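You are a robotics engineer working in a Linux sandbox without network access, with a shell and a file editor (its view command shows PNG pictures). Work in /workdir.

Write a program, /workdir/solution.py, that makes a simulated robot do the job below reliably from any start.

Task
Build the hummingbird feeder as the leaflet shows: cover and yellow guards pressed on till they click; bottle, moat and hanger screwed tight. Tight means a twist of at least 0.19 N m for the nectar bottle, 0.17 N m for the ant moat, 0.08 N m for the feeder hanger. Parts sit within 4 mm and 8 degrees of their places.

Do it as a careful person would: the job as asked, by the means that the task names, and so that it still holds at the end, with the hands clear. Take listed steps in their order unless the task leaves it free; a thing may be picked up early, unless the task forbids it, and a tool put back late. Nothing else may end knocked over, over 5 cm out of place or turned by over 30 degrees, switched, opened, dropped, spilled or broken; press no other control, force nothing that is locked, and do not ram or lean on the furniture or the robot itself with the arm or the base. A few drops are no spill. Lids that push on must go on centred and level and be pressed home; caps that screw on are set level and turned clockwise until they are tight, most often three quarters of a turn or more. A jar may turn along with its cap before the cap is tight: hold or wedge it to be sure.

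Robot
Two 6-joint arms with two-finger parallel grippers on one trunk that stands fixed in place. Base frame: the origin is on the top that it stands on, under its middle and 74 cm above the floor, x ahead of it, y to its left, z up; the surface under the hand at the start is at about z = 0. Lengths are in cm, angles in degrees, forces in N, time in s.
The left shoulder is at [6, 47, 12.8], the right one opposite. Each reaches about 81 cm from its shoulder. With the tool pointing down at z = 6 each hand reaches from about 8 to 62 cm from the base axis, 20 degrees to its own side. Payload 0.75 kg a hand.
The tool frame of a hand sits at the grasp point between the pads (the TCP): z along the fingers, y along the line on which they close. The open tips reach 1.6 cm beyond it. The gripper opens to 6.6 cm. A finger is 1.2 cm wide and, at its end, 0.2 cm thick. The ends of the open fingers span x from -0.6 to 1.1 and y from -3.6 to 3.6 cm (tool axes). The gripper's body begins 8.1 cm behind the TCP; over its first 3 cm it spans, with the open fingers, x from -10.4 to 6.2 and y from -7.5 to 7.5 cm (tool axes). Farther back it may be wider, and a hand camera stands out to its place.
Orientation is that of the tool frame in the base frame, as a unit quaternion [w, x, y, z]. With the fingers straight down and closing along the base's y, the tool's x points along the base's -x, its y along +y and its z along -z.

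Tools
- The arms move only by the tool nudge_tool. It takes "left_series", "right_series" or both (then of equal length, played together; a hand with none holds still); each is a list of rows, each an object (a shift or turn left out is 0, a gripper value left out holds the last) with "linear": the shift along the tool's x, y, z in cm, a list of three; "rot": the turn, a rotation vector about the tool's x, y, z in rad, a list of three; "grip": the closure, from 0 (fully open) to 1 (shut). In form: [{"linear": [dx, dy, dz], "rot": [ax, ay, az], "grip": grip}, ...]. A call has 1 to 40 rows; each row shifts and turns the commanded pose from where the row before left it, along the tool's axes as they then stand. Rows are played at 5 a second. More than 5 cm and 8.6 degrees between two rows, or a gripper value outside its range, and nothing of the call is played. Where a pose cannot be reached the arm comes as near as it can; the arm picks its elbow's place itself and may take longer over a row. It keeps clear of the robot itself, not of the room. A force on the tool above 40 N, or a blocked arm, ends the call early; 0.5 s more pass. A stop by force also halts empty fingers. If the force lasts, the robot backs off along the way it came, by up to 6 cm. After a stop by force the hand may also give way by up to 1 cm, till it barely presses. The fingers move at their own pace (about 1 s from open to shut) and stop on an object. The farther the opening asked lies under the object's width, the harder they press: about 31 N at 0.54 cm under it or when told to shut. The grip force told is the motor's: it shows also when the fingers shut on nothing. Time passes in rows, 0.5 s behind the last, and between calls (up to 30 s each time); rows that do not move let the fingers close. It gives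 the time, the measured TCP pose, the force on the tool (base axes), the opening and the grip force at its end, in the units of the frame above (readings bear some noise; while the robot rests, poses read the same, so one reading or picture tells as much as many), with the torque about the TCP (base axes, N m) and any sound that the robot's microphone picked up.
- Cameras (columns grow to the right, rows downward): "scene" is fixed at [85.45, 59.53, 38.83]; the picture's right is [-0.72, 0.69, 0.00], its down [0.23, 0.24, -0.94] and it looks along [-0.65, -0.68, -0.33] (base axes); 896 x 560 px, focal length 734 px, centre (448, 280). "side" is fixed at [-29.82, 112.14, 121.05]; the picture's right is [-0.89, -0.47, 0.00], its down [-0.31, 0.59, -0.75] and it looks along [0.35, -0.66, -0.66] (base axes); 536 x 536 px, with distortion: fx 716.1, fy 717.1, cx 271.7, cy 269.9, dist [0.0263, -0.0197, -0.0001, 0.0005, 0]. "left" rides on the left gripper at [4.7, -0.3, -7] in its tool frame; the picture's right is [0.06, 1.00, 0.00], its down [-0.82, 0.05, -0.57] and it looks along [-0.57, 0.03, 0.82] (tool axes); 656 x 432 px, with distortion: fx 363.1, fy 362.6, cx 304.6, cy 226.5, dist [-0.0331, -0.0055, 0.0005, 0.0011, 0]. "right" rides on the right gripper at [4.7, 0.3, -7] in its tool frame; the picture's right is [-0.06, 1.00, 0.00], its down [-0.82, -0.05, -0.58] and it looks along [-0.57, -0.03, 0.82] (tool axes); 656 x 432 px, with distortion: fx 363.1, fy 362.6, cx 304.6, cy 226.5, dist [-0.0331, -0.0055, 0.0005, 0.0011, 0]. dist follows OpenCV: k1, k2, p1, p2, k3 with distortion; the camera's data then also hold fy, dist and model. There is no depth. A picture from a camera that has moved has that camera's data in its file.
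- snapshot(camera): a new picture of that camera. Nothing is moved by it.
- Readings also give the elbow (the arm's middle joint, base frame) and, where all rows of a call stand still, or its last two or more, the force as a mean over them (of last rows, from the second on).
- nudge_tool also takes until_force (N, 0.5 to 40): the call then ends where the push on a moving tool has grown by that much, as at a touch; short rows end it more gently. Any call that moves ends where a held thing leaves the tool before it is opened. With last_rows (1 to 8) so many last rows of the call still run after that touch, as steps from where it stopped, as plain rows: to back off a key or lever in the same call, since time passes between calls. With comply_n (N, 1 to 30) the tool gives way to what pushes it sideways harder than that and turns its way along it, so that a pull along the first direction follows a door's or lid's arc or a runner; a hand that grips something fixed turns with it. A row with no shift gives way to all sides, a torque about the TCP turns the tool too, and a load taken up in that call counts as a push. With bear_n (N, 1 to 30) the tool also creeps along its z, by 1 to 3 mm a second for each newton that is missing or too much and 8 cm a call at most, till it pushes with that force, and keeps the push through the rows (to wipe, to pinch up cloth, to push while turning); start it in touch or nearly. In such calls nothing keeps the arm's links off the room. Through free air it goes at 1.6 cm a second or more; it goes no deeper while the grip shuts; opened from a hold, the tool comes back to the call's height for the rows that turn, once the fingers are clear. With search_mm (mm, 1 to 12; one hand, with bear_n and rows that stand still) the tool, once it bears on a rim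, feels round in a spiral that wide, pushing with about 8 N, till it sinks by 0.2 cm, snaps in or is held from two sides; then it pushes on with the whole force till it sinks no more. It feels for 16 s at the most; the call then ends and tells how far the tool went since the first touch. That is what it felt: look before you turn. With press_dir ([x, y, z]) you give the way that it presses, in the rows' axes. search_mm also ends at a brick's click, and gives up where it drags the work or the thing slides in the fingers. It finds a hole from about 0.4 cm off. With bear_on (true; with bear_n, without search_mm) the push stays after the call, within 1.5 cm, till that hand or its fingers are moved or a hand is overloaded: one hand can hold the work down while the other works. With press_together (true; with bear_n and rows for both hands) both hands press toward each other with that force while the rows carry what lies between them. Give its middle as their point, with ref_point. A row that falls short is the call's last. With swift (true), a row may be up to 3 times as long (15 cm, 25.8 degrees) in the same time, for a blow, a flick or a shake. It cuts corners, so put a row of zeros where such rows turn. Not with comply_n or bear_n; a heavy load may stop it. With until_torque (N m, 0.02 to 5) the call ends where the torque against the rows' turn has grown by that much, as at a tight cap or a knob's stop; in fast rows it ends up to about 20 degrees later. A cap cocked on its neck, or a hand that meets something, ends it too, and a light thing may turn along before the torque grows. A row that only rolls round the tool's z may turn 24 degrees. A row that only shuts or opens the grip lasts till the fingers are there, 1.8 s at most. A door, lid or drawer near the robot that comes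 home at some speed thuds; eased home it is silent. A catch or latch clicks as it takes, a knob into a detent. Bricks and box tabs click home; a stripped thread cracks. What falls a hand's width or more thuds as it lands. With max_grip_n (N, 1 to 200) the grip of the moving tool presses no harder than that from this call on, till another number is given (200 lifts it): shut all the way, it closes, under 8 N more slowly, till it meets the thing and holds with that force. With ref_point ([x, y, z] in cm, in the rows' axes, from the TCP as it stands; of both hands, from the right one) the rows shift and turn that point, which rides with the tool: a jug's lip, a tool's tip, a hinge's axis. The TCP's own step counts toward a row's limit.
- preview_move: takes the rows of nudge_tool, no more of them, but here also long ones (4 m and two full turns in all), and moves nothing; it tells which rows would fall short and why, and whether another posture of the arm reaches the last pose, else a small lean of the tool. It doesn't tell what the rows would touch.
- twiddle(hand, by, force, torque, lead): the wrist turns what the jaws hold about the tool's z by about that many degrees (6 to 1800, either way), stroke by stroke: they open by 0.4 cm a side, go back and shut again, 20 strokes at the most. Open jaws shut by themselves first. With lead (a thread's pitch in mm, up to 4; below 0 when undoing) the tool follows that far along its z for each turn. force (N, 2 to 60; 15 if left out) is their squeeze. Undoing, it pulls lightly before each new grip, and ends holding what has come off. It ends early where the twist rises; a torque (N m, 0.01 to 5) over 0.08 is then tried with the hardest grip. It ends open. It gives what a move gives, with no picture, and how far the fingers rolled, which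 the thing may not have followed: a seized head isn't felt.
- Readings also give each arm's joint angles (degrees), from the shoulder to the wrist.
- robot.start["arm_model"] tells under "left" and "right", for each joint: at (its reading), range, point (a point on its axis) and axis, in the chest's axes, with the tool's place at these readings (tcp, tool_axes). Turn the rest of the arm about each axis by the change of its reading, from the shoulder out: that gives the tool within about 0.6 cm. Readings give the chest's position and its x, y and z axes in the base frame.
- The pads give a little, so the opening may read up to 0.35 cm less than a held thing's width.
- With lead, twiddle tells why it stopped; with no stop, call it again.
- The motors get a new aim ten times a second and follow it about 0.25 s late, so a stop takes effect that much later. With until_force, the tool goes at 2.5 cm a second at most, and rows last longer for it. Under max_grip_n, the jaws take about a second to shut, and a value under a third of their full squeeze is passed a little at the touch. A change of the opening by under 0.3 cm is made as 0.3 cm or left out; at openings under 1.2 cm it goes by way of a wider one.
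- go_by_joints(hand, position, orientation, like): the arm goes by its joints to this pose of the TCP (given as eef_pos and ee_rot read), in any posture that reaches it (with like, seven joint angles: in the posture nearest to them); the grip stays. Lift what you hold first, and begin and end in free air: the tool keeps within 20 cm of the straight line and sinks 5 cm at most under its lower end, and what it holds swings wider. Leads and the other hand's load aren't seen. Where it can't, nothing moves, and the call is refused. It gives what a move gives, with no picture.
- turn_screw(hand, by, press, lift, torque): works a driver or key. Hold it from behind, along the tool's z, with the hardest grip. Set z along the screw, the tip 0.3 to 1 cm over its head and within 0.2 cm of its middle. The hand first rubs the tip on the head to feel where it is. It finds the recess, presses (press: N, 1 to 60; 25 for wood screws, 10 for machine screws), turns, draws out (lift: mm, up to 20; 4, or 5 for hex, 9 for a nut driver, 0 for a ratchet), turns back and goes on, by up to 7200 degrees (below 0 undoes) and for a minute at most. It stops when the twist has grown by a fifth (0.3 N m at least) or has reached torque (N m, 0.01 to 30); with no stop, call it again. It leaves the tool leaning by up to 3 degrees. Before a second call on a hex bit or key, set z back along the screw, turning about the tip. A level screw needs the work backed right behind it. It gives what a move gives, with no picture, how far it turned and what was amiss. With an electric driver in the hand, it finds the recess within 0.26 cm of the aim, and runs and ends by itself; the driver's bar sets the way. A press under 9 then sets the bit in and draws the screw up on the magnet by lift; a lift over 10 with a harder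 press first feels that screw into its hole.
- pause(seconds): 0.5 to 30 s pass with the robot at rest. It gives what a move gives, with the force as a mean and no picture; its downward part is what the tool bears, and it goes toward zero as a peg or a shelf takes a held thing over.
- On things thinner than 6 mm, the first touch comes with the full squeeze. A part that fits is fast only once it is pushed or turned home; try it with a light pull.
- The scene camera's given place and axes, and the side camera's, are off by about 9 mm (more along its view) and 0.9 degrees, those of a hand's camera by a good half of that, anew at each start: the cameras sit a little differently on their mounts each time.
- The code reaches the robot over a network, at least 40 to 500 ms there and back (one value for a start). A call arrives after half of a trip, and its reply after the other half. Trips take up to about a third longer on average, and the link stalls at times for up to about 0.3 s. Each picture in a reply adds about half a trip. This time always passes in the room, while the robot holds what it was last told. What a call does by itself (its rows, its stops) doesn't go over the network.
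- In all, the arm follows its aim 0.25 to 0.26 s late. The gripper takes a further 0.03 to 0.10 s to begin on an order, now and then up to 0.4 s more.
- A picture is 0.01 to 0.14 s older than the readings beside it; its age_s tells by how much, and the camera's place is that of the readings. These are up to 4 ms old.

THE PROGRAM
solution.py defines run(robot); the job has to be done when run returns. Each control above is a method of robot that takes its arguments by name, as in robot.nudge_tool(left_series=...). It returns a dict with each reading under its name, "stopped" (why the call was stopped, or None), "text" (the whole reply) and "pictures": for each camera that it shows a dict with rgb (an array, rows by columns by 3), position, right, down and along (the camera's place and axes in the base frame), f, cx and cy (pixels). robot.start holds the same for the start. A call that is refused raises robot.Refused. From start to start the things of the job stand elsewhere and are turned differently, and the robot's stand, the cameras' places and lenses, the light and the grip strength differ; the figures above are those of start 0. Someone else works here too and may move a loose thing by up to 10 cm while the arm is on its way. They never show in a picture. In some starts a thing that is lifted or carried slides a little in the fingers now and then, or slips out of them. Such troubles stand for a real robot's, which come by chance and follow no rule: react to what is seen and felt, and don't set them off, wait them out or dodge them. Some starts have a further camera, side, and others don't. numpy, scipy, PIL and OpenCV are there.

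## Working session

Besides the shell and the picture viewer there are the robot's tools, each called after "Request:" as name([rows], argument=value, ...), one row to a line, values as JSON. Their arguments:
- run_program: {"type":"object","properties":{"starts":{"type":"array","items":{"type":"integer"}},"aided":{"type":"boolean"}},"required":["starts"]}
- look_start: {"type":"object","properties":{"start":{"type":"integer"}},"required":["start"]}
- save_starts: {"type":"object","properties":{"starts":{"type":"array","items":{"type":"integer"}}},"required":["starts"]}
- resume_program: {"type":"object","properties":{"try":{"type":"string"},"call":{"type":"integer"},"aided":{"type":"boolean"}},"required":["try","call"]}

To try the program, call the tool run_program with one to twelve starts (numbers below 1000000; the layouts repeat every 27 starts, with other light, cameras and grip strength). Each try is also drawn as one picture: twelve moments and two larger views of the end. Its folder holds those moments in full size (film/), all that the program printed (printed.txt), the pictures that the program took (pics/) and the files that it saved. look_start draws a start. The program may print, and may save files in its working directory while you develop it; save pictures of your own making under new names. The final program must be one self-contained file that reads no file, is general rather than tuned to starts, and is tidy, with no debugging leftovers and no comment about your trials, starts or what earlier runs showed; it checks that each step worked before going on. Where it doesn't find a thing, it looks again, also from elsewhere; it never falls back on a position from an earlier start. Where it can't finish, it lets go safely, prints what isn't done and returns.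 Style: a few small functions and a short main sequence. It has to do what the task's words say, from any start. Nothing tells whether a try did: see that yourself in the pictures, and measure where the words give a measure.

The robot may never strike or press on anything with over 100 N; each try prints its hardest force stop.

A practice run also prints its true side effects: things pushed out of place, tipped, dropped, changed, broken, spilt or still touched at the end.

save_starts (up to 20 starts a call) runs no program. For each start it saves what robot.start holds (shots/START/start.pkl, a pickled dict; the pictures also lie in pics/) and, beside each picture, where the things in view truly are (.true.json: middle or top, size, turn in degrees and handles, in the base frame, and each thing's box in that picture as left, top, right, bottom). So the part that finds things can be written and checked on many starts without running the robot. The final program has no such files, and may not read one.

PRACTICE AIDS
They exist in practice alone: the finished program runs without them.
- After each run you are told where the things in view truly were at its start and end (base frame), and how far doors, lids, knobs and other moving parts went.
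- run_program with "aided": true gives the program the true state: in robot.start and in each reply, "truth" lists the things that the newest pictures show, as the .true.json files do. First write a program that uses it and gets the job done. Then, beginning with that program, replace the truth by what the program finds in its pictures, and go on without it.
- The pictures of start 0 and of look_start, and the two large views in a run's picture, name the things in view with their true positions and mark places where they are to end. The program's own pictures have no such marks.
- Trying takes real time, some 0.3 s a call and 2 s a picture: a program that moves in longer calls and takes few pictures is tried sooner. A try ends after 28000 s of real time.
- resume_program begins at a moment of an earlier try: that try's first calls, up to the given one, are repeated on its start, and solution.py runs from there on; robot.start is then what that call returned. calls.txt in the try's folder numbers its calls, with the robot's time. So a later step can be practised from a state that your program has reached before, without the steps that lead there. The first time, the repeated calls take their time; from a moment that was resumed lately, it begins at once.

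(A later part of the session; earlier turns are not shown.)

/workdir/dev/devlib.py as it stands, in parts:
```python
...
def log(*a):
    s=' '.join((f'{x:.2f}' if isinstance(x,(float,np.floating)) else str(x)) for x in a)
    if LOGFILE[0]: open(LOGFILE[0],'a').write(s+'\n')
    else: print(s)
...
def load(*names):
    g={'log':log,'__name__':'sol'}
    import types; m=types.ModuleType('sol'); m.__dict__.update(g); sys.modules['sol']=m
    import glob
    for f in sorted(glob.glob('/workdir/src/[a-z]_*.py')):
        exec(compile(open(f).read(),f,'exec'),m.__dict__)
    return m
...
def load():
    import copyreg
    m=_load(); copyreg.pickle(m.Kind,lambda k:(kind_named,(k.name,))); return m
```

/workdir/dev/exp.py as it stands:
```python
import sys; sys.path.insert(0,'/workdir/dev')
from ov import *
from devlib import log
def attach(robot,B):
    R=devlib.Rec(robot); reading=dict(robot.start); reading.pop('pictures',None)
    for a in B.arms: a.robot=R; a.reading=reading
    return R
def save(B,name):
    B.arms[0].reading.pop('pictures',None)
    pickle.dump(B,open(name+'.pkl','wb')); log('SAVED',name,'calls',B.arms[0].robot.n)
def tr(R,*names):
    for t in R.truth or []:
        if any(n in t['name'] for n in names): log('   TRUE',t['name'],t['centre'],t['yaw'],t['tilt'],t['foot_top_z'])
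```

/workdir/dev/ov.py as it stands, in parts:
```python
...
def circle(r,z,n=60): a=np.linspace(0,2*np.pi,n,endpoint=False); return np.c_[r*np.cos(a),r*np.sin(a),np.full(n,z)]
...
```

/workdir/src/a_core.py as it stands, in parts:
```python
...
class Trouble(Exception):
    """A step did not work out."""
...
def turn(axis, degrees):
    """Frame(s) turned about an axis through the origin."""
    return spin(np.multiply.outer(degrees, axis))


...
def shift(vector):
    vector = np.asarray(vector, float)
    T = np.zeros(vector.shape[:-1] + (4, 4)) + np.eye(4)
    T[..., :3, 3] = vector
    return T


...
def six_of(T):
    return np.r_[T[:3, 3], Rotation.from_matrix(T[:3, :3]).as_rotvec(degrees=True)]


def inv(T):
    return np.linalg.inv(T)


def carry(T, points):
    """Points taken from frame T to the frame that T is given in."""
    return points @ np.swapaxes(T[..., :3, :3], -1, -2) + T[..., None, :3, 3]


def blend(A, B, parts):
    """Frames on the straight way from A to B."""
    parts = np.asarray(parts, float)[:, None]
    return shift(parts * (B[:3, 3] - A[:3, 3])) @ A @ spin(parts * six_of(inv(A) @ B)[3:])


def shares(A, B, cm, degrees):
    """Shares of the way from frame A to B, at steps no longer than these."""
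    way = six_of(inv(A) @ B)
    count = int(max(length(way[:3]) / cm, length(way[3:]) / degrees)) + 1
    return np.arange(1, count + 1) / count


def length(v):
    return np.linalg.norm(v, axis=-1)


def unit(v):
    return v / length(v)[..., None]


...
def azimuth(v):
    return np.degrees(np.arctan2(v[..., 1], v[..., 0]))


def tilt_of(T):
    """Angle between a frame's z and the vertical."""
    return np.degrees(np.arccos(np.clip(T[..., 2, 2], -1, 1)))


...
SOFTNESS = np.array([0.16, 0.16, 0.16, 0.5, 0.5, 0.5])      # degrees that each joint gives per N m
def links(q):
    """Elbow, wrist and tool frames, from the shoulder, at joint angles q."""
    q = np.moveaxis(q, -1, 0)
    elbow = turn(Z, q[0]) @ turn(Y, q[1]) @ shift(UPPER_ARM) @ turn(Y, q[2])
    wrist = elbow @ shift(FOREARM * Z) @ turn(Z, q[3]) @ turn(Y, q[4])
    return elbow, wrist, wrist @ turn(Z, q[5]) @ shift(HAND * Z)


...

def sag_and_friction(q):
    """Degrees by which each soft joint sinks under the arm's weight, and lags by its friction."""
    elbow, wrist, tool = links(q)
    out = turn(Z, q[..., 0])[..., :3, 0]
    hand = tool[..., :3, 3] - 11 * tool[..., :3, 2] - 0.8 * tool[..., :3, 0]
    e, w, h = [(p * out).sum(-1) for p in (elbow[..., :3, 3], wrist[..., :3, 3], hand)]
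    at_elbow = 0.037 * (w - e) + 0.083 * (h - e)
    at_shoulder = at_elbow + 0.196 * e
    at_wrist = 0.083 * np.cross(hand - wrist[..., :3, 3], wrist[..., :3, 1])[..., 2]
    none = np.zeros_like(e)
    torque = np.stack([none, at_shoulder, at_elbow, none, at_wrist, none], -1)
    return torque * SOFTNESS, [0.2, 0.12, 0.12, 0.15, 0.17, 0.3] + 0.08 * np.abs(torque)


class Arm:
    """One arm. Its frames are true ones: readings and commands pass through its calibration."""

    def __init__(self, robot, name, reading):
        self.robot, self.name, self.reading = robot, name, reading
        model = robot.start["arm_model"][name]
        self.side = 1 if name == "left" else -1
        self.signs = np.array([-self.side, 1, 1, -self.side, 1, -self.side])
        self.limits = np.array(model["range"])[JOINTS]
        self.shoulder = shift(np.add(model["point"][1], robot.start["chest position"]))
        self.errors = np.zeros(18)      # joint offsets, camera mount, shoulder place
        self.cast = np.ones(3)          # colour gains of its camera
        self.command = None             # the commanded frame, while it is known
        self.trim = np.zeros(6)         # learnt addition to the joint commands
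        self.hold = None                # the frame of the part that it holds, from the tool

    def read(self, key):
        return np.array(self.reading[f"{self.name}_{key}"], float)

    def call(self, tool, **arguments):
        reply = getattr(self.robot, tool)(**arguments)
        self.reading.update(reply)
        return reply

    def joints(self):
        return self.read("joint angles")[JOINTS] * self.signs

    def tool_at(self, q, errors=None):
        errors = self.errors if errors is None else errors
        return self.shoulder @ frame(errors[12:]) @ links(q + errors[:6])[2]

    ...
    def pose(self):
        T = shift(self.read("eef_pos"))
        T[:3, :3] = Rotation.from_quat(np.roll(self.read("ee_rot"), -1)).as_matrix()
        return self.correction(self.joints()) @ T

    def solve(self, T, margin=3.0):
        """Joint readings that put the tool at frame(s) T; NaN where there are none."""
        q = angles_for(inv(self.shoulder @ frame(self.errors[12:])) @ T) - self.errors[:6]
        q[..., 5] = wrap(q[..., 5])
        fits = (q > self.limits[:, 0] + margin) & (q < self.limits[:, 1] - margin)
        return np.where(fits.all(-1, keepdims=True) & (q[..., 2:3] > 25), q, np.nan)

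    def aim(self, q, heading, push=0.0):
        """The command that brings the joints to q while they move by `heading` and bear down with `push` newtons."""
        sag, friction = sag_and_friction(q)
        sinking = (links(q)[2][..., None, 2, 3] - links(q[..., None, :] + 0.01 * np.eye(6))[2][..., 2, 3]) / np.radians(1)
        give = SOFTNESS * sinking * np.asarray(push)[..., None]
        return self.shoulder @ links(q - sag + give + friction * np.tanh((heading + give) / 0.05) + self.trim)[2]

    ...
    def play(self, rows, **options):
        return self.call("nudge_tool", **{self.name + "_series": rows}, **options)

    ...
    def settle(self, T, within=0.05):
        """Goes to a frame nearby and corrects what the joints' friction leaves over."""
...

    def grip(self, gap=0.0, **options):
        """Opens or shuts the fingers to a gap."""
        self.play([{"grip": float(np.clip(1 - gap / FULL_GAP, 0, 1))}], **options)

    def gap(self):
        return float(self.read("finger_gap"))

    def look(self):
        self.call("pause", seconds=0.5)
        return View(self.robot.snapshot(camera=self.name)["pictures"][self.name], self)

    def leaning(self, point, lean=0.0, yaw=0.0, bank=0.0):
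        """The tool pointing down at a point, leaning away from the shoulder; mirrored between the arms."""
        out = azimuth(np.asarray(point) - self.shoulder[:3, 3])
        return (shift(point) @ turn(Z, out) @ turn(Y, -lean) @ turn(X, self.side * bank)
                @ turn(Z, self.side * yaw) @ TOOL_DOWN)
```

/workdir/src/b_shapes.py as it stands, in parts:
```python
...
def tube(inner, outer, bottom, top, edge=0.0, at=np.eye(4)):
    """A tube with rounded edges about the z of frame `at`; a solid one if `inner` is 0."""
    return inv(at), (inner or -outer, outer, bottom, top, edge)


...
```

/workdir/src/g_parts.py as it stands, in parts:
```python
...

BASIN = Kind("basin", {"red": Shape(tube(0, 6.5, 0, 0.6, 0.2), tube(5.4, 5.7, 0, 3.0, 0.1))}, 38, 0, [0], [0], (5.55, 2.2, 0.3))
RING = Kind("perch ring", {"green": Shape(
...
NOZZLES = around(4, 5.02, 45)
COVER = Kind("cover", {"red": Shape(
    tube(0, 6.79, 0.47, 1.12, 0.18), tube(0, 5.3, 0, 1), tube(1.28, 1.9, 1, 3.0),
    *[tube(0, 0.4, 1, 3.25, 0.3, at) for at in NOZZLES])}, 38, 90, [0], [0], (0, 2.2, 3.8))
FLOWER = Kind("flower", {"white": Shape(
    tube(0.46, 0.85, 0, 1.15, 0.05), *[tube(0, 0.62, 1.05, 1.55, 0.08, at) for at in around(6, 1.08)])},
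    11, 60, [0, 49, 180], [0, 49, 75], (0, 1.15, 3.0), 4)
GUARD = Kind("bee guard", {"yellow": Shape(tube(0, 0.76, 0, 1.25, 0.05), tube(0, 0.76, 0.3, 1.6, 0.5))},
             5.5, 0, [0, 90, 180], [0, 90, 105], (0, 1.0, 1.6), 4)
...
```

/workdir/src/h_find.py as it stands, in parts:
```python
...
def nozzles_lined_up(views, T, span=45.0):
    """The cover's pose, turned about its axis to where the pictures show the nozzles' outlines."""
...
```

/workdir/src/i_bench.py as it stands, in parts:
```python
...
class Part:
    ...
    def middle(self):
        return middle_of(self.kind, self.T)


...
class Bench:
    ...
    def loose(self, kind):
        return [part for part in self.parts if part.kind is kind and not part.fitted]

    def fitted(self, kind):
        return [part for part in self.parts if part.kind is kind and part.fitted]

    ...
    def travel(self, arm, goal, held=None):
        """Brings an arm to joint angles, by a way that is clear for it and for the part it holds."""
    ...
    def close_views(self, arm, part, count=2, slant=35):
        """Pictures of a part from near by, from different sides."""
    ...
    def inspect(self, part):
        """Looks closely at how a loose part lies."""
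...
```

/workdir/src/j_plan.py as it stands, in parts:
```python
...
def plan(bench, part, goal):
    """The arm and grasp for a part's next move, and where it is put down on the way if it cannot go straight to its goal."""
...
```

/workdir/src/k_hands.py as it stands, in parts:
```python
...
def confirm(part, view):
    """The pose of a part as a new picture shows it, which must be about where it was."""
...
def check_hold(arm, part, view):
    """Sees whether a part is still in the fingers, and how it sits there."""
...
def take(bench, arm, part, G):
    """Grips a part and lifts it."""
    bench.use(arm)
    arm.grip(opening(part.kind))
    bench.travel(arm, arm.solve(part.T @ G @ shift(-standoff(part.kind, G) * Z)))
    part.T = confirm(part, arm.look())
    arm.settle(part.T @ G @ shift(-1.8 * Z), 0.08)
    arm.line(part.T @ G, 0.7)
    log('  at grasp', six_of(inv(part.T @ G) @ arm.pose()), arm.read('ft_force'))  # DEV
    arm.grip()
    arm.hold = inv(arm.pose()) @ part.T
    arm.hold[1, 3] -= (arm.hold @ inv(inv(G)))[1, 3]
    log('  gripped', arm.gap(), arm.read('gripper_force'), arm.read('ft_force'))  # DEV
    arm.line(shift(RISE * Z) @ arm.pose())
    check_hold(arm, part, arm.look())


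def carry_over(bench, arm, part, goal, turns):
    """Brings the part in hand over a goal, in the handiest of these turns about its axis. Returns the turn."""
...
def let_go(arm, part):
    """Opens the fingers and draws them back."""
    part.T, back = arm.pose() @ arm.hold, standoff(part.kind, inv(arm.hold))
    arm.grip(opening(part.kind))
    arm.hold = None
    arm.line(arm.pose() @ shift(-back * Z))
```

Request:
resume_program(try="007_start27", call=81, aided=true)

```text
start 27: the program ran to its end; ended at 175 s after 88 calls; force stops 0; side effects: none; picture: runs/008_start27/film.png
truly, at the start (base frame, cm): feeder basin middle [29.5, -3.5, 1.5], turned -90.0 degrees; perch ring middle [28.4, -23.7, 0.8], turned -83.0 degrees; plastic flower middle [8.8, -0.9, 0.8], turned -61.0 degrees; plastic flower middle [30.2, 23.9, 1.5], turned -89.0 degrees; plastic flower middle [21.9, 16.1, 1.5], turned 48.0 degrees; plastic flower middle [12.1, -7.6, 0.8], turned 31.0 degrees; feeder cover middle [44.5, -14.0, 1.6], turned -90.0 degrees; bee guard middle [36.4, 37.3, 0.8], turned 127.0 degrees; bee guard middle [24.3, 28.4, 1.5], turned -4.0 degrees; bee guard middle [19.1, 3.7, 0.8], turned 107.0 degrees; bee guard middle [39.4, -4.5, 0.8], turned -81.0 degrees; nectar bottle middle [50.5, 16.3, 2.7], turned -98.0 degrees; ant moat middle [39.5, 21.2, 2.7], turned -90.0 degrees; feeder hanger middle [48.3, 2.9, 1.1], turned 153.0 degrees; bottle board middle [39.5, 20.0, 1.2], turned -90.0 degrees; flower board middle [26.7, 20.6, 0.8], turned -89.0 degrees
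truly, at the end (base frame, cm): feeder basin middle [29.5, -3.6, 1.5], turned -90.0 degrees; perch ring middle [29.4, -3.6, 1.5], turned -64.0 degrees; plastic flower middle [8.8, -0.9, 0.8], turned -61.0 degrees; plastic flower middle [30.2, 23.9, 1.5], turned -89.0 degrees; plastic flower middle [21.9, 16.1, 1.5], turned 48.0 degrees; plastic flower middle [12.1, -7.6, 0.8], turned 31.0 degrees; feeder cover middle [29.5, -3.6, 4.0], turned -65.0 degrees; bee guard middle [36.4, 37.3, 0.8], turned 127.0 degrees; bee guard middle [24.3, 28.4, 1.5], turned -4.0 degrees; bee guard middle [19.1, 3.7, 0.8], turned 107.0 degrees; bee guard middle [39.4, -4.5, 0.8], turned -81.0 degrees; nectar bottle middle [50.5, 16.3, 2.7], turned -98.0 degrees; ant moat middle [39.5, 21.2, 2.7], turned -90.0 degrees; feeder hanger middle [48.3, 2.9, 1.1], turned 153.0 degrees; bird feeder leaflet middle [66.6, 3.8, 13.3], turned -88.0 degrees; bottle board middle [39.5, 20.0, 1.2], turned -90.0 degrees
```

```bash
cd /workdir; cut -c1-190 runs/008_start27/log.txt | grep -v travel
```

```text
inspect basin 0.78 moved [-0.04 -0.04  0.  ] tilt 0.00 at [29.25 -3.78  1.51]
   TRUE feeder basin [29.5, -3.5, 1.5] -90.00 0 [0.0, 3.0]
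inspect perch ring 0.83 moved [-0.02  0.    0.01] tilt 0.00 at [ 28.08 -23.93   0.77]
plan perch ring right pitch 0 cost 0.18 stop None
  confirm perch ring 0.93 [ 0.05  0.    0.03 -0.   -0.    0.15]
    settle [-0.02  0.06  0.13] [ 0.03 -0.3   0.08  0.11 -0.15 -0.22]
    settle [-0.01 -0.1  -0.04] [ 0.09 -0.04  0.14 -0.37 -0.01  0.38]
    settle [-0.03 -0.01  0.02] [ 0.04  0.05 -0.1   0.01  0.25 -0.04]
  at grasp [-0.12  0.03 -0.04 -0.1   0.26  0.03] [0.1 0.6 2.6]
  gripped 0.41 32.9 [0.  0.4 5.9]
  hold perch ring 0.89 gap 0.41 [ 0.23  0.1  -0.03  0.32  0.29  0.84]
  hold perch ring 0.53 gap 0.39 [ 0.16  0.03  0.09  0.27 -2.59  0.44]
  confirm basin 0.30 [-0.01 -0.05 -0.01  0.    0.   -0.  ]
    settle [-0.07 -0.04 -0.03] [ 0.01  0.    0.06  0.11  0.09 -0.07]
    settle [ 0.01  0.08 -0.03] [ 0.05  0.07 -0.07 -0.06 -0.15  0.  ]
    settle [-0.    0.05 -0.03] [ 0.07  0.12 -0.15 -0.11  0.03  0.04]
    settle [-0.06  0.03 -0.06] [ 0.02  0.07  0.01  0.16 -0.06 -0.25]
   TRUE feeder basin [29.5, -3.5, 1.5] -90.00 0 [0.0, 3.0]
   TRUE perch ring [29.5, -3.6, 4.1] -64.00 2 [3.1, 5.2]
[ 0.01 -0.   -0.05  0.1  -0.23 -0.07] [0.23 0.72 0.86]
0.47 [ 0.01  0.1   0.16 -0.29 -0.17 -4.48]
   TRUE feeder basin [29.5, -3.5, 1.5] -90.00 0 [0.0, 3.0]
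   TRUE perch ring [29.4, -3.5, 1.5] -64.00 0 [0.7, 2.2]
SAVED c1 calls 44
inspect cover 0.80 moved [ 0.01 -0.01  0.01] tilt 0.00 at [ 44.24 -14.3    1.61]
plan cover right pitch 0 cost 0.02 stop None
  confirm cover 0.56 [-0.03  0.04 -0.01 -0.    0.    0.25]
    settle [0.08 0.03 0.15] [ 0.   -0.18  0.01 -0.11 -0.18 -0.03]
    settle [0.04 0.01 0.01] [-0.07  0.   -0.02  0.13 -0.07  0.07]
  at grasp [-0.08 -0.    0.05 -0.11 -0.28  0.02] [0.  0.1 0.7]
  gripped 3.70 33.4 [-0.9 -0.7  3.5]
  hold cover 0.48 gap 3.70 [ 0.07 -0.03  0.1   0.2  -1.56 -0.02]
  hold cover 0.50 gap 3.70 [ 0.03  0.04  0.   -0.47  0.23  0.01]
    settle [-0.06  0.03 -0.07] [-0.02  0.04  0.05  0.25 -0.09 -0.13]
    settle [ 0.05 -0.09 -0.05] [-0.01  0.05  0.01 -0.24  0.12  0.13]
    settle [-0.08 -0.02 -0.03] [ 0.   -0.01  0.09  0.17  0.03 -0.33]
    settle [0.11 0.02 0.05] [ 0.    0.02 -0.14 -0.26 -0.02  0.04]
   TRUE feeder basin [29.5, -3.5, 1.5] -90.00 0 [0.0, 3.0]
   TRUE feeder cover [29.6, -3.6, 5.3] -65.00 1 [3.4, 7.1]
0 [-0.01  0.06 -0.04 -0.21  0.06  0.03] [-0.2   0.62  0.48] [-0.08 -0.01  0.03]
5 [-0.01  0.05  0.15 -0.18 -0.16 -0.  ] [0.39 0.7  3.86] [0.14 0.   0.02]
10 [ 0.07 -0.03  0.17  0.01  0.1   0.02] [-0.44  0.19  6.92] [ 0.34 -0.02  0.  ]
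15 [ 0.07 -0.02  0.19  0.01  0.1   0.02] [-0.36  0.24 10.02] [ 0.28  0.04 -0.02]
20 [ 0.07 -0.02  0.2   0.12  0.13  0.02] [ 0.09  1.3  14.64] [0.19 0.02 0.05]
25 [ 0.06 -0.02  0.22  0.12  0.13 -0.09] [ 0.06  1.72 17.48] [0.11 0.08 0.03]
   [79 nudge_tool]  | heard: snap
30 [0.05 0.01 0.3  0.36 0.04 0.15] [ 0.19  1.97 19.31] [0.11 0.08 0.09]
0.89 [-0.08 -0.06 -0.14 -0.27  0.3   0.45]
24.97
   TRUE feeder basin [29.5, -3.6, 1.5] -90.00 0 [0.0, 3.0]
   TRUE feeder cover [29.5, -3.6, 4.0] -65.00 0 [2.4, 5.7]
SAVED c2 calls 88
```

```bash
cd /workdir; cat > solution.py <<'E'
import sys; sys.path.insert(0,'/workdir/dev')
from exp import *
def run(robot):
    B=pickle.load(open('/workdir/runs/008_start27/c2.pkl','rb')); R=attach(robot,B); arm=B.arms[1]; out=[]
    for P,lean in (((30,-10,12),0),((20,-25,8),20)):
        q=arm.solve(arm.leaning(P,lean,30)); B.travel(arm,q); sag,fr=sag_and_friction(q)
        for d in [-1,-.6,-.3,-.1,.1,.3,.5,.4,.3,.2,.1,0,-.1,-.2,-.3,-.4,-.3,-.2,-.1,0,.1,.2,.3,.4,-.4,.4,-.2,.2,0,0]:
            aim=arm.shoulder@links(q-sag+d)[2]; s=six_of(inv(arm.command)@aim)
            arm.play([{"linear": s[:3].tolist(), "rot": np.radians(s[3:]).tolist()}]); arm.command=aim
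            a=(arm.solve(arm.pose())+arm.joints())/2-q
            log('%5.2f'%d,a)
        log('fr',fr)
E
```

```text
(no output)
```

Request:
resume_program(try="008_start27", call=169)

```text
start 27: the program ran to its end; ended at 227 s after 62 calls; force stops 0; side effects: none; picture: runs/009_start27/film.png
truly, at the start (base frame, cm): feeder basin middle [29.5, -3.5, 1.5], turned -90.0 degrees; perch ring middle [28.4, -23.7, 0.8], turned -83.0 degrees; plastic flower middle [8.8, -0.9, 0.8], turned -61.0 degrees; plastic flower middle [30.2, 23.9, 1.5], turned -89.0 degrees; plastic flower middle [21.9, 16.1, 1.5], turned 48.0 degrees; plastic flower middle [12.1, -7.6, 0.8], turned 31.0 degrees; feeder cover middle [44.5, -14.0, 1.6], turned -90.0 degrees; bee guard middle [36.4, 37.3, 0.8], turned 127.0 degrees; bee guard middle [24.3, 28.4, 1.5], turned -4.0 degrees; bee guard middle [19.1, 3.7, 0.8], turned 107.0 degrees; bee guard middle [39.4, -4.5, 0.8], turned -81.0 degrees; nectar bottle middle [50.5, 16.3, 2.7], turned -98.0 degrees; ant moat middle [39.5, 21.2, 2.7], turned -90.0 degrees; feeder hanger middle [48.3, 2.9, 1.1], turned 153.0 degrees; bottle board middle [39.5, 20.0, 1.2], turned -90.0 degrees; flower board middle [26.7, 20.6, 0.8], turned -89.0 degrees
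truly, at the end (base frame, cm): feeder basin middle [29.5, -3.6, 1.5], turned -90.0 degrees; perch ring middle [29.6, -3.6, 1.5], turned -61.0 degrees; plastic flower middle [8.8, -0.9, 0.8], turned -61.0 degrees; plastic flower middle [30.2, 23.9, 1.5], turned -89.0 degrees; plastic flower middle [21.9, 16.1, 1.5], turned 48.0 degrees; plastic flower middle [12.1, -7.6, 0.8], turned 31.0 degrees; feeder cover middle [29.5, -3.6, 4.0], turned -65.0 degrees; bee guard middle [36.4, 37.3, 0.8], turned 127.0 degrees; bee guard middle [24.3, 28.4, 1.5], turned -4.0 degrees; bee guard middle [19.1, 3.7, 0.8], turned 107.0 degrees; bee guard middle [39.4, -4.5, 0.8], turned -81.0 degrees; nectar bottle middle [50.5, 16.3, 2.7], turned -98.0 degrees; ant moat middle [39.5, 21.2, 2.7], turned -90.0 degrees; feeder hanger middle [48.3, 2.9, 1.1], turned 153.0 degrees; flower board middle [26.7, 20.6, 0.8], turned -89.0 degrees; bottle board middle [39.5, 20.0, 1.2], turned -90.0 degrees
```

```bash
cd /workdir; grep -v travel runs/009_start27/log.txt | paste - - - - - - - - - - - - - - - - - - - - - - - - - - - - - - - | awk -F'\t' '{for(i=1;i<=NF;i++) a[i]=a[i] "   " $i} END {for(i=1;i<=31;i++) print a[i]}'
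```

```text
   -1.00 [-0.62 -0.35 -0.39 -0.9  -1.04 -0.69]   -1.00 [-0.58 -0.48 -0.49 -0.85 -0.89 -0.89]
   -0.60 [-0.6  -0.42 -0.47 -0.67 -0.89 -0.69]   -0.60 [-0.68 -0.43 -0.73 -0.67 -0.93 -0.89]
   -0.30 [-0.6  -0.45 -0.45 -0.36 -0.51 -0.67]   -0.30 [-0.52 -0.31 -0.69 -0.4  -0.28 -0.53]
   -0.10 [-0.2  -0.41 -0.48 -0.38 -0.28 -0.15]   -0.10 [-0.29 -0.14 -0.62 -0.4  -0.35  0.13]
    0.10 [-0.19 -0.42 -0.28 -0.07 -0.09 -0.07]    0.10 [ 0.14 -0.02 -0.35 -0.64  0.06  0.76]
    0.30 [ 0.01 -0.34  0.13  0.13  0.13  0.26]    0.30 [ 0.05  0.04  0.01  0.4  -0.02  0.34]
    0.50 [ 0.18 -0.05  0.12  0.39  0.33  0.45]    0.50 [0.53 0.4  0.01 0.05 0.26 1.19]
    0.40 [ 0.19 -0.07  0.2   0.38  0.58  0.47]    0.40 [0.57 0.45 0.1  0.2  0.09 0.8 ]
    0.30 [ 0.19 -0.05  0.16  0.39  0.43  0.24]    0.30 [0.5  0.42 0.11 0.51 0.12 0.11]
    0.20 [ 0.19 -0.04  0.14  0.38  0.43  0.26]    0.20 [0.45 0.42 0.1  0.28 0.23 0.13]
    0.10 [ 0.17 -0.03  0.16  0.17  0.18  0.26]    0.10 [0.48 0.42 0.08 0.14 0.32 0.22]
    0.00 [ 0.21 -0.04  0.13 -0.1   0.21  0.27]    0.00 [ 0.31  0.42  0.08  0.22  0.02 -0.22]
   -0.10 [ 0.16 -0.04  0.07 -0.01  0.1   0.2 ]   -0.10 [ 0.24  0.43 -0.02 -0.39 -0.13  0.38]
   -0.20 [ 0.19 -0.04  0.05 -0.27 -0.2   0.16]   -0.20 [ 0.13  0.27  0.01 -0.14 -0.49 -0.21]
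   -0.30 [ 0.13 -0.05  0.03 -0.27 -0.11  0.15]   -0.30 [-0.05  0.26 -0.    0.01 -0.41 -0.48]
   -0.40 [-0.01 -0.08 -0.3  -0.41 -0.02 -0.07]   -0.40 [-0.12  0.21 -0.29 -0.2  -0.26 -0.52]
   -0.30 [ 0.   -0.11 -0.27 -0.44 -0.2  -0.17]   -0.30 [-0.11  0.19 -0.33 -0.27 -0.33 -0.45]
   -0.20 [ 0.01 -0.03 -0.39 -0.44 -0.38 -0.16]   -0.20 [-0.1   0.03 -0.26 -0.01 -0.41 -0.44]
   -0.10 [ 0.02 -0.06 -0.34 -0.23 -0.   -0.18]   -0.10 [-0.07  0.06 -0.29  0.   -0.28 -0.32]
    0.00 [ 0.04 -0.03 -0.42 -0.17 -0.13 -0.16]    0.00 [-0.09  0.05 -0.27  0.03 -0.3  -0.42]
    0.10 [ 0.01 -0.06 -0.16  0.05 -0.03 -0.16]    0.10 [-0.12  0.06 -0.25  0.59 -0.09 -0.7 ]
    0.20 [ 0.03 -0.07 -0.15 -0.    0.37 -0.13]    0.20 [-0.09  0.17 -0.24  0.55  0.16 -0.58]
    0.30 [ 0.08 -0.04 -0.18  0.04  0.36  0.03]    0.30 [-0.08  0.15 -0.03  0.38  0.28 -0.15]
    0.40 [ 0.1  -0.06 -0.13  0.25  0.6   0.02]    0.40 [-0.04  0.15  0.08  0.62  0.36 -0.04]
   -0.40 [ 0.01 -0.09 -0.14 -0.26 -0.22 -0.13]   -0.40 [-0.09  0.16 -0.13 -0.18  0.04 -0.18]
    0.40 [-0.   -0.03  0.02  0.26  0.42 -0.14]    0.40 [0.15 0.18 0.07 0.11 0.17 0.42]
   -0.20 [-0.05 -0.06 -0.01  0.04  0.14 -0.18]   -0.20 [ 0.19  0.14  0.09 -0.32 -0.09  0.02]
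    0.20 [-0.02 -0.07 -0.03  0.23  0.16 -0.21]    0.20 [ 0.23  0.15  0.08  0.22 -0.12  0.19]
    0.00 [-0.   -0.03 -0.08 -0.    0.21 -0.16]    0.00 [ 0.19  0.14  0.09 -0.   -0.08  0.06]
    0.00 [-0.   -0.04 -0.08 -0.05  0.22 -0.16]    0.00 [ 0.25  0.14  0.1  -0.22 -0.09  0.28]
   fr [0.2  0.64 0.4  0.15 0.18 0.3 ]   fr [0.2  0.29 0.39 0.15 0.2  0.3 ]
```

```bash
cd /workdir; python3 - <<'E'
p='src/a_core.py'; s=open(p).read()
a=s.index('    def aim(self, q, heading'); b=s.index('    def grip(self')
s=s[:a]+'''    def levers(self, point):
        """How far a point that rides with the tool goes for a degree of each joint."""
        q = self.joints()
        return (carry(self.tool_at(q + 0.1 * np.eye(6)), point[None])[:, 0] - carry(self.tool_at(q), point[None])) / 0.1

    def went(self, reply):
        if reply["stopped"]:
            self.sent = command_for(self.joints(), 0)
            raise Trouble(f"the {self.name} arm was stopped: {reply['stopped']}")

    def swing(self, q):
        """Goes through free air by the joints."""
        sent = command_for(q, q - self.joints())
        goal = self.shoulder @ links(sent)[2]
        quat = np.roll(Rotation.from_matrix(goal[:3, :3]).as_quat(), 1)
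        reply = self.call("go_by_joints", hand=self.name, position=goal[:3, 3].tolist(), orientation=quat.tolist(),
                          like=np.insert(q * self.signs, 2, 0).tolist())
        self.sent = sent
        self.went(reply)

    def play(self, rows, **options):
        return self.call("nudge_tool", **{self.name + "_series": rows}, **options)

    def send(self, commands, rest=0):
        """Plays a row for each joint command, and then `rest` rows that stand still. Returns the last reply."""
        frames = [links(self.sent)[2]]
        for T in links(np.array(commands))[2]:
            frames += list(blend(frames[-1], T, shares(frames[-1], T, 4.5, 8)))
        steps = [six_of(inv(a) @ b) for a, b in zip(frames, frames[1:])] + [np.zeros(6)] * rest
        rows = [{"linear": s[:3].tolist(), "rot": np.radians(s[3:]).tolist()} for s in steps]
        for first in range(0, len(rows), 40):
            reply = self.play(rows[first:first + 40])
            self.went(reply)
        self.sent = commands[-1]
        return reply

    def path(self, start, end, pace):
        """Joint angles on the straight way between two tool frames, `pace` cm apart, with both ends."""
        qs = self.solve(blend(start, end, np.r_[0, shares(start, end, pace, 5)]), margin=0)
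        if not (np.abs(np.diff(qs, axis=0)) < 30).all():
            raise Trouble(f"the {self.name} arm cannot go straight there")
        return qs

    def line(self, T, pace=1.5):
        """Moves the tool straight to frame T."""
        qs = self.path(self.pose(), T, pace)
        return self.send(command_for(qs[1:], np.diff(qs, axis=0)))

    def enter(self, T, way, point=np.zeros(3), pace=0.5):
        """Goes to frame T from `way` before it, where the wrist first takes up what a point of the tool is off the line."""
        before, across = shift(-way) @ T, np.eye(3) - np.outer(unit(way), unit(way))
        self.line(before)
        for _ in range(6):
            off = across @ (carry(before, point[None]) - carry(self.pose(), point[None]))[0]
            log('    off', off)  # DEV
            if length(off) < 0.05:
                break
            J = self.levers(point)[3:] @ across
            self.send([self.sent + np.r_[0, 0, 0, np.linalg.solve(J @ J.T + 0.01 * np.eye(3), J @ off).clip(-1, 1)]])
        qs = self.path(before, T, pace)
        return self.send(self.sent + qs[1:] - qs[0])

    def bear(self, newtons, point=np.zeros(3)):
        """Presses a point of the tool down by about so much more. Returns the reply."""
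        give = -SOFTNESS * newtons * np.degrees(self.levers(point)[:, 2]) / 100
        return self.send(self.sent + np.outer([0.5, 1], give), rest=2)

'''+s[b:]
s=s.replace('''        self.command = None             # the commanded frame, while it is known
        self.trim = np.zeros(6)         # learnt addition to the joint commands
''','''        self.sent = None                # the joint angles last commanded
''')
a=s.index('def sag_and_friction'); b=s.index('class Arm:')
t=s[a:b].replace('def sag_and_friction(q):','def command_for(q, heading):').replace('"""Degrees by which each soft joint sinks under the arm\'s weight, and lags by its friction."""','"""The command that brings the soft joints to q against the arm\'s weight and their friction, moving by `heading`."""')
t=t.replace("    return torque * SOFTNESS, [0.2, 0.12, 0.12, 0.15, 0.17, 0.3] + 0.08 * np.abs(torque)\n","    friction = [0.2, 0.12, 0.12, 0.12, 0.12, 0.25] + 0.07 * np.abs(torque)\n    return q - SOFTNESS * torque + friction * np.tanh(heading / 0.1)\n")
s=s[:a]+t+s[b:]
open(p,'w').write(s)
p='src/k_hands.py'; s=open(p).read()
s=s.replace('''    arm.settle(part.T @ G @ shift(-1.8 * Z), 0.08)
    arm.line(part.T @ G, 0.7)
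''','''    arm.enter(part.T @ G, 1.8 * (part.T @ G)[:3, 2], pace=0.7)
''')
open(p,'w').write(s)
p='src/g_parts.py'; s=open(p).read()
s=s.replace("tube(0, 6.5, 0, 0.6, 0.2)","tube(0, 6.5, 0, 0.65, 0.2)")
open(p,'w').write(s)
E
cat > solution.py <<'E'
import sys; sys.path.insert(0,'/workdir/dev')
from exp import *
def run(robot):
    B=pickle.load(open('/workdir/runs/008_start27/c2.pkl','rb')); R=attach(robot,B)
    for a in B.arms: a.sent=a.joints()
    cov=B.fitted(COVER)[0]
    for kind,h,entry in ((FLOWER,1.12,2.3),(GUARD,2.2,1.25)):
      for i in range(4):
        p=B.loose(kind)[0]; B.inspect(p)
        goal=cov.T@NOZZLES[i]@shift(h*Z)
        arm,G,stop=plan(B,p,goal); take(B,arm,p,G)
        t=carry_over(B,arm,p,goal,np.arange(0,360,15)); v=arm.look(); check_hold(arm,p,v)
        if kind is FLOWER: C=confirm(cov,v); C=nozzles_lined_up([v],C,4); log('yaw',azimuth(C[:3,0])); goal=C@NOZZLES[i]@shift(h*Z)
        else: goal=shift(confirm(B.fitted(FLOWER)[i],v)[:3,3]+1.08*Z)@turn(Z,azimuth(goal[:3,0]))
        tool=goal@t@inv(arm.hold); tip=arm.hold[:3,3]
        arm.enter(tool,-entry*Z,tip,0.4); log('down',arm.pose()[:3,3]-tool[:3,3],arm.read('ft_force'))
        for k in range(1 if kind is FLOWER else 7):
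            r=arm.bear(6,tip); log('bear',arm.pose()[:3,3]-tool[:3,3],arm.read('mean force'),arm.gap())
            if 'heard' in r['text']: break
        arm.bear(-6*(k+1),tip)
        let_go(arm,p); p.T=goal@t
        vs=B.close_views(arm,p,slant=50); T,q=fit(kind,vs,p.T,(1,1,1,10,10,10),.6); log('RESULT',q,(inv(cov.T@NOZZLES[i])@T)[:3,3],tilt_of(T)); p.T=T; p.fitted=True
        for x in R.truth:
            if length(np.subtract(x['centre'],p.middle()))<1.2: log('   TRUE',x['name'],x['centre'],x['yaw'],x['tilt'],x['foot_top_z'])
      save(B,'c'+kind.name[0])
E
```

```text
(no output)
```

Request:
resume_program(try="008_start27", call=169, aided=true)

```text
start 27: the program crashed; ended at 369 s after 178 calls; force stops 0; side effects: feeder guard0 is still touched; picture: runs/010_start27/film.png
truly, at the start (base frame, cm): feeder basin middle [29.5, -3.5, 1.5], turned -90.0 degrees; perch ring middle [28.4, -23.7, 0.8], turned -83.0 degrees; plastic flower middle [8.8, -0.9, 0.8], turned -61.0 degrees; plastic flower middle [30.2, 23.9, 1.5], turned -89.0 degrees; plastic flower middle [21.9, 16.1, 1.5], turned 48.0 degrees; plastic flower middle [12.1, -7.6, 0.8], turned 31.0 degrees; feeder cover middle [44.5, -14.0, 1.6], turned -90.0 degrees; bee guard middle [36.4, 37.3, 0.8], turned 127.0 degrees; bee guard middle [24.3, 28.4, 1.5], turned -4.0 degrees; bee guard middle [19.1, 3.7, 0.8], turned 107.0 degrees; bee guard middle [39.4, -4.5, 0.8], turned -81.0 degrees; nectar bottle middle [50.5, 16.3, 2.7], turned -98.0 degrees; ant moat middle [39.5, 21.2, 2.7], turned -90.0 degrees; feeder hanger middle [48.3, 2.9, 1.1], turned 153.0 degrees; bottle board middle [39.5, 20.0, 1.2], turned -90.0 degrees; flower board middle [26.7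, 20.6, 0.8], turned -89.0 degrees
truly, at the end (base frame, cm): feeder basin middle [29.7, -3.3, 1.5], turned -90.0 degrees; perch ring middle [29.7, -3.3, 1.5], turned -62.0 degrees; plastic flower middle [28.0, -8.0, 4.4], turned -49.0 degrees; plastic flower middle [31.4, 1.4, 4.4], turned -110.0 degrees; plastic flower middle [24.9, -1.7, 4.4], turned 40.0 degrees; plastic flower middle [34.3, -5.1, 4.4], turned -7.0 degrees; feeder cover middle [29.7, -3.3, 4.0], turned -65.0 degrees; bee guard middle [36.3, 37.4, 4.3], turned 128.0 degrees; bee guard middle [24.3, 28.6, 1.5], turned -4.0 degrees; bee guard middle [19.1, 3.7, 0.8], turned 107.0 degrees; bee guard middle [39.4, -4.5, 0.8], turned -81.0 degrees; nectar bottle middle [50.5, 16.3, 2.7], turned -98.0 degrees; ant moat middle [39.5, 21.2, 2.7], turned -90.0 degrees; feeder hanger middle [48.3, 2.9, 1.1], turned 153.0 degrees; bottle board middle [39.5, 20.0, 1.2], turned -90.0 degrees; flower board middle [26.8, 20.7, 0.8], turned -89.0 degrees
Traceback (most recent call last):
  File "solution.py", line 12, in run
    t=carry_over(B,arm,p,goal,np.arange(0,360,15)); v=arm.look(); check_hold(arm,p,v)
  File "/workdir/src/k_hands.py", line 44, in carry_over
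    raise Trouble(f"the {part.kind.name} cannot be brought to its place")
sol.Trouble: the bee guard cannot be brought to its place
```

```bash
cd /workdir; cut -c1-150 runs/010_start27/log.txt | grep -v travel | awk '/ off /{printf "%s", $0; next} {print}' | sed 's/  */ /g'
```

```text
inspect flower 0.77 moved [ 0.01 0.04 -0. ] tilt 0.00 at [30.1 23.67 1.49]
plan flower left pitch 0 cost 0.02 stop None
 confirm flower 0.91 [ 0.07 -0.03 0.01 -0. -0. -0.03]
 off [ 0.01 0.05 -0. ] off [ 0.01 0.04 -0. ] at grasp [-0.06 -0.01 -0.11 0.01 -0.18 0.22] [-0.4 -0.4 0.9]
 gripped 3.28 33.1 [0.2 0. 1.9]
 hold flower 0.49 gap 3.28 [ 0.08 0.11 0.05 0.14 -2.11 -0.11]
 hold flower 0.42 gap 3.28 [-0.05 -0.05 0.06 0.14 0.97 -0.05]
 confirm cover 0.65 [ 0.08 0.07 -0.03 0. 0. -0.68]
yaw 24.54
 off [0.09 0.05 0. ] off [0.03 0.03 0. ]down [ 0.05 -0.14 0.98] [ 0.4 -2.1 1.1]
bear [ 0.07 -0.05 0.79] [ 0.29 -0.85 0.98] 3.28
RESULT 0.54 [ 0.28 -0. 1.41] 3.15
 TRUE plastic flower [31.3, 1.3, 4.4] -110.00 0 [3.6, 5.1]
inspect flower 0.77 moved [ 0.08 0.11 -0. ] tilt 0.00 at [21.8 16.01 1.49]
plan flower left pitch 0 cost 0.02 stop None
 confirm flower 0.92 [-0. -0.02 0. -0. -0. -0.4 ]
 off [-0.04 0.11 -0. ] off [-0.04 0.07 -0. ] off [ 0.04 -0.02 0. ] at grasp [ 0.09 0.01 -0.1 0.1 0.16 0.19] [ 0.2 -0.4 0.7]
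 gripped 3.28 32.6 [-0.4 0.6 5.4]
 hold flower 0.18 gap 3.28 [ 0.07 0.05 -0.09 0. -1.68 -0.8 ]
 hold flower 0.17 gap 3.28 [-0.01 0.06 0.01 0.03 0.53 -0.12]
 confirm cover 0.54 [ 0.21 0.17 -0.02 -0.01 -0.01 1.19]
yaw 25.66
 off [-0.02 0.1 0. ] off [-0.02 0.06 0. ] off [-0.01 -0.05 0. ] off [ 0. -0.08 0. ] off [-0. -0.09 0. ] off [ 0.11 -0.06 0. ]down [ 0.13 -0.24 0.91] [ 0. -2.6 -0.4]
bear [ 0.09 -0.12 0.75] [ 0.56 -0.87 0.96] 3.28
RESULT 0.59 [-0.08 -0.18 1.27] 1.08
 TRUE plastic flower [24.8, -1.9, 4.4] 41.00 0 [3.6, 5.1]
inspect flower 0.72 moved [-0.01 -0.02 -0.01] tilt 0.00 at [ 8.53 -1.06 0.78]
plan flower right pitch 15 cost 0.33 stop None
 confirm flower 0.77 [ 0.08 0.06 0. -0. -0. 0.05]
 off [-0.16 -0.08 0.05] off [-0.05 0.03 0.01] off [-0.05 0.04 0.01] off [ 0.15 0.12 -0.05] off [ 0.01 -0.1 0.01] off [ 0.05 0.07 -0.02] at grasp [-0.17 0.06 -0.2 -0.29 -0.01 -0.01] [ 0.1 -0.4 0.5]
 gripped 3.28 32.9 [1.4 0.5 8.5]
 hold flower 0.09 gap 3.28 [ 0.04 -0.01 0.02 -0.22 -1.61 -0.13]
 hold flower 0.16 gap 3.28 [-0.03 0. -0. -0.09 -0.06 -0.14]
 confirm cover 0.55 [ 0.17 0.1 -0.02 -0. -0. 0.21]
yaw 25.92
 off [-0.13 0.01 0. ] off [0.06 0.19 0. ] off [0.03 0.06 0. ] off [-0.01 -0.04 0. ]down [0.15 0.27 0.15] [ 0.7 -0.1 2.7]
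bear [0.11 0.24 0.11] [ 0.73 -0.08 9.56] 3.28
RESULT 0.60 [-0.47 0.07 1.23] 2.90
 TRUE plastic flower [28.0, -8.0, 4.4] -48.00 0 [3.6, 5.1]
inspect flower 0.87 moved [ 0.01 0.06 -0.01] tilt 0.00 at [11.85 -7.72 0.78]
plan flower right pitch 0 cost 0.04 stop None
 confirm flower 0.91 [ 0.01 -0.04 0. 0. -0. 0.01]
 off [-0.1 -0.04 -0. ] off [-0.09 -0.04 -0. ] off [0.1 0.01 0. ] off [0.07 0.05 0. ] off [0.07 0.06 0. ] off [-0.13 0.09 0. ] at grasp [-0.2 0.08 -0.12 -0.3 -0.19 0.1 ] [-0.3 0. 0.3]
 gripped 3.28 33.4 [-0.2 -0.3 5.1]
 hold flower 0.58 gap 3.28 [ 0.04 0.08 0.08 -0.24 -0.83 0.29]
 hold flower 0.27 gap 3.28 [-0.04 -0.02 0.03 0.38 1.22 -0.01]
 confirm cover 0.41 [ 0.22 0.27 0. -0. -0. 0.7 ]
yaw 24.42
 off [-0.19 -0.01 0. ] off [-0.09 0.08 0. ] off [ 0.08 -0.01 0. ] off [ 0.09 -0.03 0. ] off [ 0.1 -0.03 0. ] off [0.05 0.01 0. ]down [0.07 0.01 0.13] [0.8 0.3 1.5]
bear [0.08 0.02 0.07] [-0.34 -0.58 8.56] 3.28
RESULT 0.54 [0.09 0.37 1.26] 3.02
 TRUE plastic flower [34.3, -5.1, 4.4] -7.00 0 [3.6, 5.1]
SAVED cf calls 160
inspect bee guard 0.72 moved [ 0.02 -0.02 -0. ] tilt 0.00 at [36.36 36.99 0.8 ]
plan bee guard left pitch 0 cost 0.00 stop (array([40., 4., 0.]), np.float64(0.0))
 confirm bee guard 0.97 [-0.02 -0.01 0. -0. 0. -0.02]
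 off [-0.07 0.02 0. ] off [-0.03 0.01 0. ] at grasp [ 0.01 -0. -0.15 0.11 -0.04 -0.17] [-0.2 -0.3 1.2]
 gripped 1.46 33.1 [ 0.2 -0.3 3.7]
 hold bee guard 0.56 gap 1.46 [ 0.02 0.08 -0.03 -0. 0.68 0.04]
```

```bash
cd /workdir; python3 - <<'E'
import re
t=open('runs/010_start27/calls_full.txt').read().split('--- ')[1:]
for c in t[17:32]:
    h=c.split('\n')[0]; g=lambda k:(re.search(k+r': (.*)',c) or [0,''])[1]
    rows=re.findall(r"'linear': \[([^\]]*)\]",h)
    print(h.split('{')[0],[[round(float(x),2) for x in r.split(',')] for r in rows[:2]],g('time_s'),g('left_eef_pos'),g('left_joint angles'),g('left_ft_force'))
print([l for l in t[24].split('\n') if not l.startswith(('left','right','---'))][1:])
E
```

```text
18 snapshot  []    
19 go_by_joints  [] 196.9 [30.98, 0.87, 9.45] [61.1, 38.4, 0.0, 57.8, 1.2, 85.8, -19.9] [-2.2, 3.6, -0.5]
20 pause  [] 198.0 [30.99, 0.86, 9.48] [61.1, 38.4, 0.0, 57.7, 1.2, 85.8, -20.0] [-2.3, 4.4, -0.6]
21 snapshot  []    
22 nudge_tool  [[0.33, 0.37, 0.28]] 199.0 [31.1, 0.94, 8.19] [60.8, 38.1, 0.0, 60.7, 1.5, 82.4, -20.9] [2.3, -4.4, 0.0]
23 nudge_tool  [[0.03, 0.08, -0.0]] 199.9 [31.15, 0.97, 8.19] [60.8, 37.8, 0.0, 61.2, 1.4, 81.8, -20.9] [1.7, -4.6, 0.1]
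24 nudge_tool  [[-0.0, 0.01, 0.38], [-0.0, 0.01, 0.38]] 201.7 [31.24, 0.86, 6.94] [60.8, 37.8, 0.0, 63.6, 1.4, 78.3, -21.0] [0.4, -2.1, 1.1]
25 nudge_tool  [[0.09, -0.03, 0.3], [0.09, -0.03, 0.3]] 203.1 [31.26, 0.95, 6.75] [60.8, 37.8, 0.0, 64.0, 1.2, 78.0, -21.0] [0.3, -1.0, 0.8]
26 nudge_tool  [[-0.08, 0.03, -0.3], [-0.09, 0.03, -0.3]] 204.5 [31.23, 1.03, 6.73] [60.8, 37.8, 0.0, 64.0, 1.2, 78.2, -21.0] [0.3, -0.8, -0.4]
27 nudge_tool  [] 205.5 [31.23, 1.03, 6.73] [60.8, 37.8, 0.0, 64.1, 1.2, 78.2, -21.0] [0.4, -0.6, 0.2]
28 nudge_tool  [[-0.28, -0.16, -2.28], [-0.01, -0.03, -1.13]] 206.9 [31.21, 1.1, 11.04] [60.8, 36.4, 0.0, 58.2, 1.3, 85.7, -21.0] [0.8, -0.2, -1.4]
29 go_by_joints  [] 208.6 [30.69, 5.22, 12.4] [54.8, 13.4, 0.0, 96.1, 14.8, 49.4, -32.6] [1.8, -3.2, -0.6]
30 pause  [] 209.7 [30.7, 5.24, 12.39] [54.8, 13.3, 0.0, 96.4, 14.8, 49.1, -32.6] [1.6, -3.3, -0.1]
31 snapshot  []    
32 go_by_joints  [] 212.3 [25.56, 1.59, 10.93] [79.5, 25.1, 0.0, 84.2, -36.0, 69.0, 92.4] [0.0, 3.2, -0.6]
['time_s: 203.1', 'chest position: [-0.01, -0.0, 12.81]', 'chest axes: [[1.0, 0.0, 0.0], [0.0, 1.0, 0.0], [0.0, 0.0, 1.0]]', '']
```

```bash
cd /workdir; cat > solution.py <<'E'
import sys; sys.path.insert(0,'/workdir/dev')
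from exp import *
def run(robot):
    B=pickle.load(open('/workdir/runs/008_start27/c2.pkl','rb')); R=attach(robot,B); arm=B.arms[1]; out=[]
    for a in B.arms: a.sent=a.joints()
    q=arm.solve(arm.leaning((40,-18,12),0,30)); B.travel(arm,q); c0=command_for(q,0); J=arm.levers(np.zeros(3))
    arm.errors=np.zeros(18); p0=arm.tool_at(q)[:3,3]
    for js in ([0,1,4],[3,2]):
        seq=np.r_[-1.5,np.arange(-1,1.21,.1),np.arange(1.1,-1.21,-.1),0,0,0,1,1,1,1,0,0,0]; data=[]
        for d in seq:
            c=c0.copy(); c[js]+=d; arm.send([c]); data.append(np.r_[d,arm.read('eef_pos')-p0,arm.joints()-q])
        out.append((js,J,np.array(data)))
    pickle.dump(out,open('fr.pkl','wb'))
E
```

```text
(no output)
```

Request:
resume_program(try="008_start27", call=169)

```text
start 27: the program ran to its end; ended at 271 s after 117 calls; force stops 0; side effects: none; picture: runs/011_start27/film.png
truly, at the start (base frame, cm): feeder basin middle [29.5, -3.5, 1.5], turned -90.0 degrees; perch ring middle [28.4, -23.7, 0.8], turned -83.0 degrees; plastic flower middle [8.8, -0.9, 0.8], turned -61.0 degrees; plastic flower middle [30.2, 23.9, 1.5], turned -89.0 degrees; plastic flower middle [21.9, 16.1, 1.5], turned 48.0 degrees; plastic flower middle [12.1, -7.6, 0.8], turned 31.0 degrees; feeder cover middle [44.5, -14.0, 1.6], turned -90.0 degrees; bee guard middle [36.4, 37.3, 0.8], turned 127.0 degrees; bee guard middle [24.3, 28.4, 1.5], turned -4.0 degrees; bee guard middle [19.1, 3.7, 0.8], turned 107.0 degrees; bee guard middle [39.4, -4.5, 0.8], turned -81.0 degrees; nectar bottle middle [50.5, 16.3, 2.7], turned -98.0 degrees; ant moat middle [39.5, 21.2, 2.7], turned -90.0 degrees; feeder hanger middle [48.3, 2.9, 1.1], turned 153.0 degrees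; bottle board middle [39.5, 20.0, 1.2], turned -90.0 degrees; flower board middle [26.7, 20.6, 0.8], turned -89.0 degrees
truly, at the end (base frame, cm): feeder basin middle [29.5, -3.6, 1.5], turned -90.0 degrees; perch ring middle [29.6, -3.6, 1.5], turned -61.0 degrees; plastic flower middle [8.8, -0.9, 0.8], turned -61.0 degrees; plastic flower middle [30.2, 23.9, 1.5], turned -89.0 degrees; plastic flower middle [21.9, 16.1, 1.5], turned 48.0 degrees; plastic flower middle [12.1, -7.6, 0.8], turned 31.0 degrees; feeder cover middle [29.5, -3.6, 4.0], turned -65.0 degrees; bee guard middle [36.4, 37.3, 0.8], turned 127.0 degrees; bee guard middle [24.3, 28.4, 1.5], turned -4.0 degrees; bee guard middle [19.1, 3.7, 0.8], turned 107.0 degrees; bee guard middle [39.4, -4.5, 0.8], turned -81.0 degrees; nectar bottle middle [50.5, 16.3, 2.7], turned -98.0 degrees; ant moat middle [39.5, 21.2, 2.7], turned -90.0 degrees; feeder hanger middle [48.3, 2.9, 1.1], turned 153.0 degrees; bird feeder leaflet middle [66.6, 3.8, 13.3], turned -88.0 degrees; flower board middle [26.7, 20.6, 0.8], turned -89.0 degrees
```

```bash
cd /workdir; python3 - <<'E'
import pickle,numpy as np,cv2
im=np.full((520,1000,3),255,np.uint8); k=0
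for js,J,D in pickle.load(open('runs/011_start27/fr.pkl','rb')):
    for j in js:
        ox,oy=170+330*(k%3),130+260*(k//3); k+=1
        cv2.line(im,(ox-150,oy),(ox+150,oy),(200,200,200)); cv2.line(im,(ox,oy-120),(ox,oy+120),(200,200,200)); cv2.line(im,(ox-110,oy+110),(ox+110,oy-110),(200,200,200))
        cv2.putText(im,'j%d'%(j+1),(ox-140,oy-100),0,.6,(0,0,0))
        P=np.c_[ox+100*D[:,0],oy-100*D[:,4+j]].astype(np.int32)
        cv2.polylines(im,[P[:-9]],False,(255,0,0),1)
        for p in P[:-10]: cv2.circle(im,tuple(map(int,p)),2,(255,0,0),-1)
        print(j+1,D[-10:,4+j].round(2))
    print(np.round(D[-10:,1:4],2).T)
cv2.imwrite('view/m.png',im)
E
```

```text
1 [-0.38 -0.28 -0.28  0.72  0.72  0.72  0.72  0.52  0.52  0.52]
2 [-0.45 -0.45 -0.45  0.45  0.45  0.45  0.45  0.45  0.45  0.45]
5 [-0.43 -0.43 -0.43  0.87  0.87  0.87  0.87  0.27  0.17  0.17]
[[ 0.37  0.32  0.32 -0.56 -0.56 -0.56 -0.57 -0.28 -0.25 -0.24]
 [-0.11 -0.1  -0.09  0.23  0.24  0.24  0.24  0.23  0.2   0.2 ]
 [ 0.46  0.44  0.43 -0.25 -0.26 -0.26 -0.27 -0.28 -0.27 -0.25]]
4 [-0.17 -0.17 -0.17  1.03  1.13  1.13  1.13  0.03  0.03  0.03]
3 [-0.03 -0.13 -0.13  0.47  0.57  0.57  0.67  0.07 -0.03 -0.03]
[[ 0.02 -0.03 -0.03 -0.49 -0.53 -0.53 -0.54 -0.17 -0.14 -0.12]
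 [ 0.09  0.04  0.05  0.17  0.15  0.15  0.14 -0.01  0.    0.  ]
 [ 0.    0.    0.01 -0.25 -0.29 -0.3  -0.3  -0.07 -0.02  0.02]]
```

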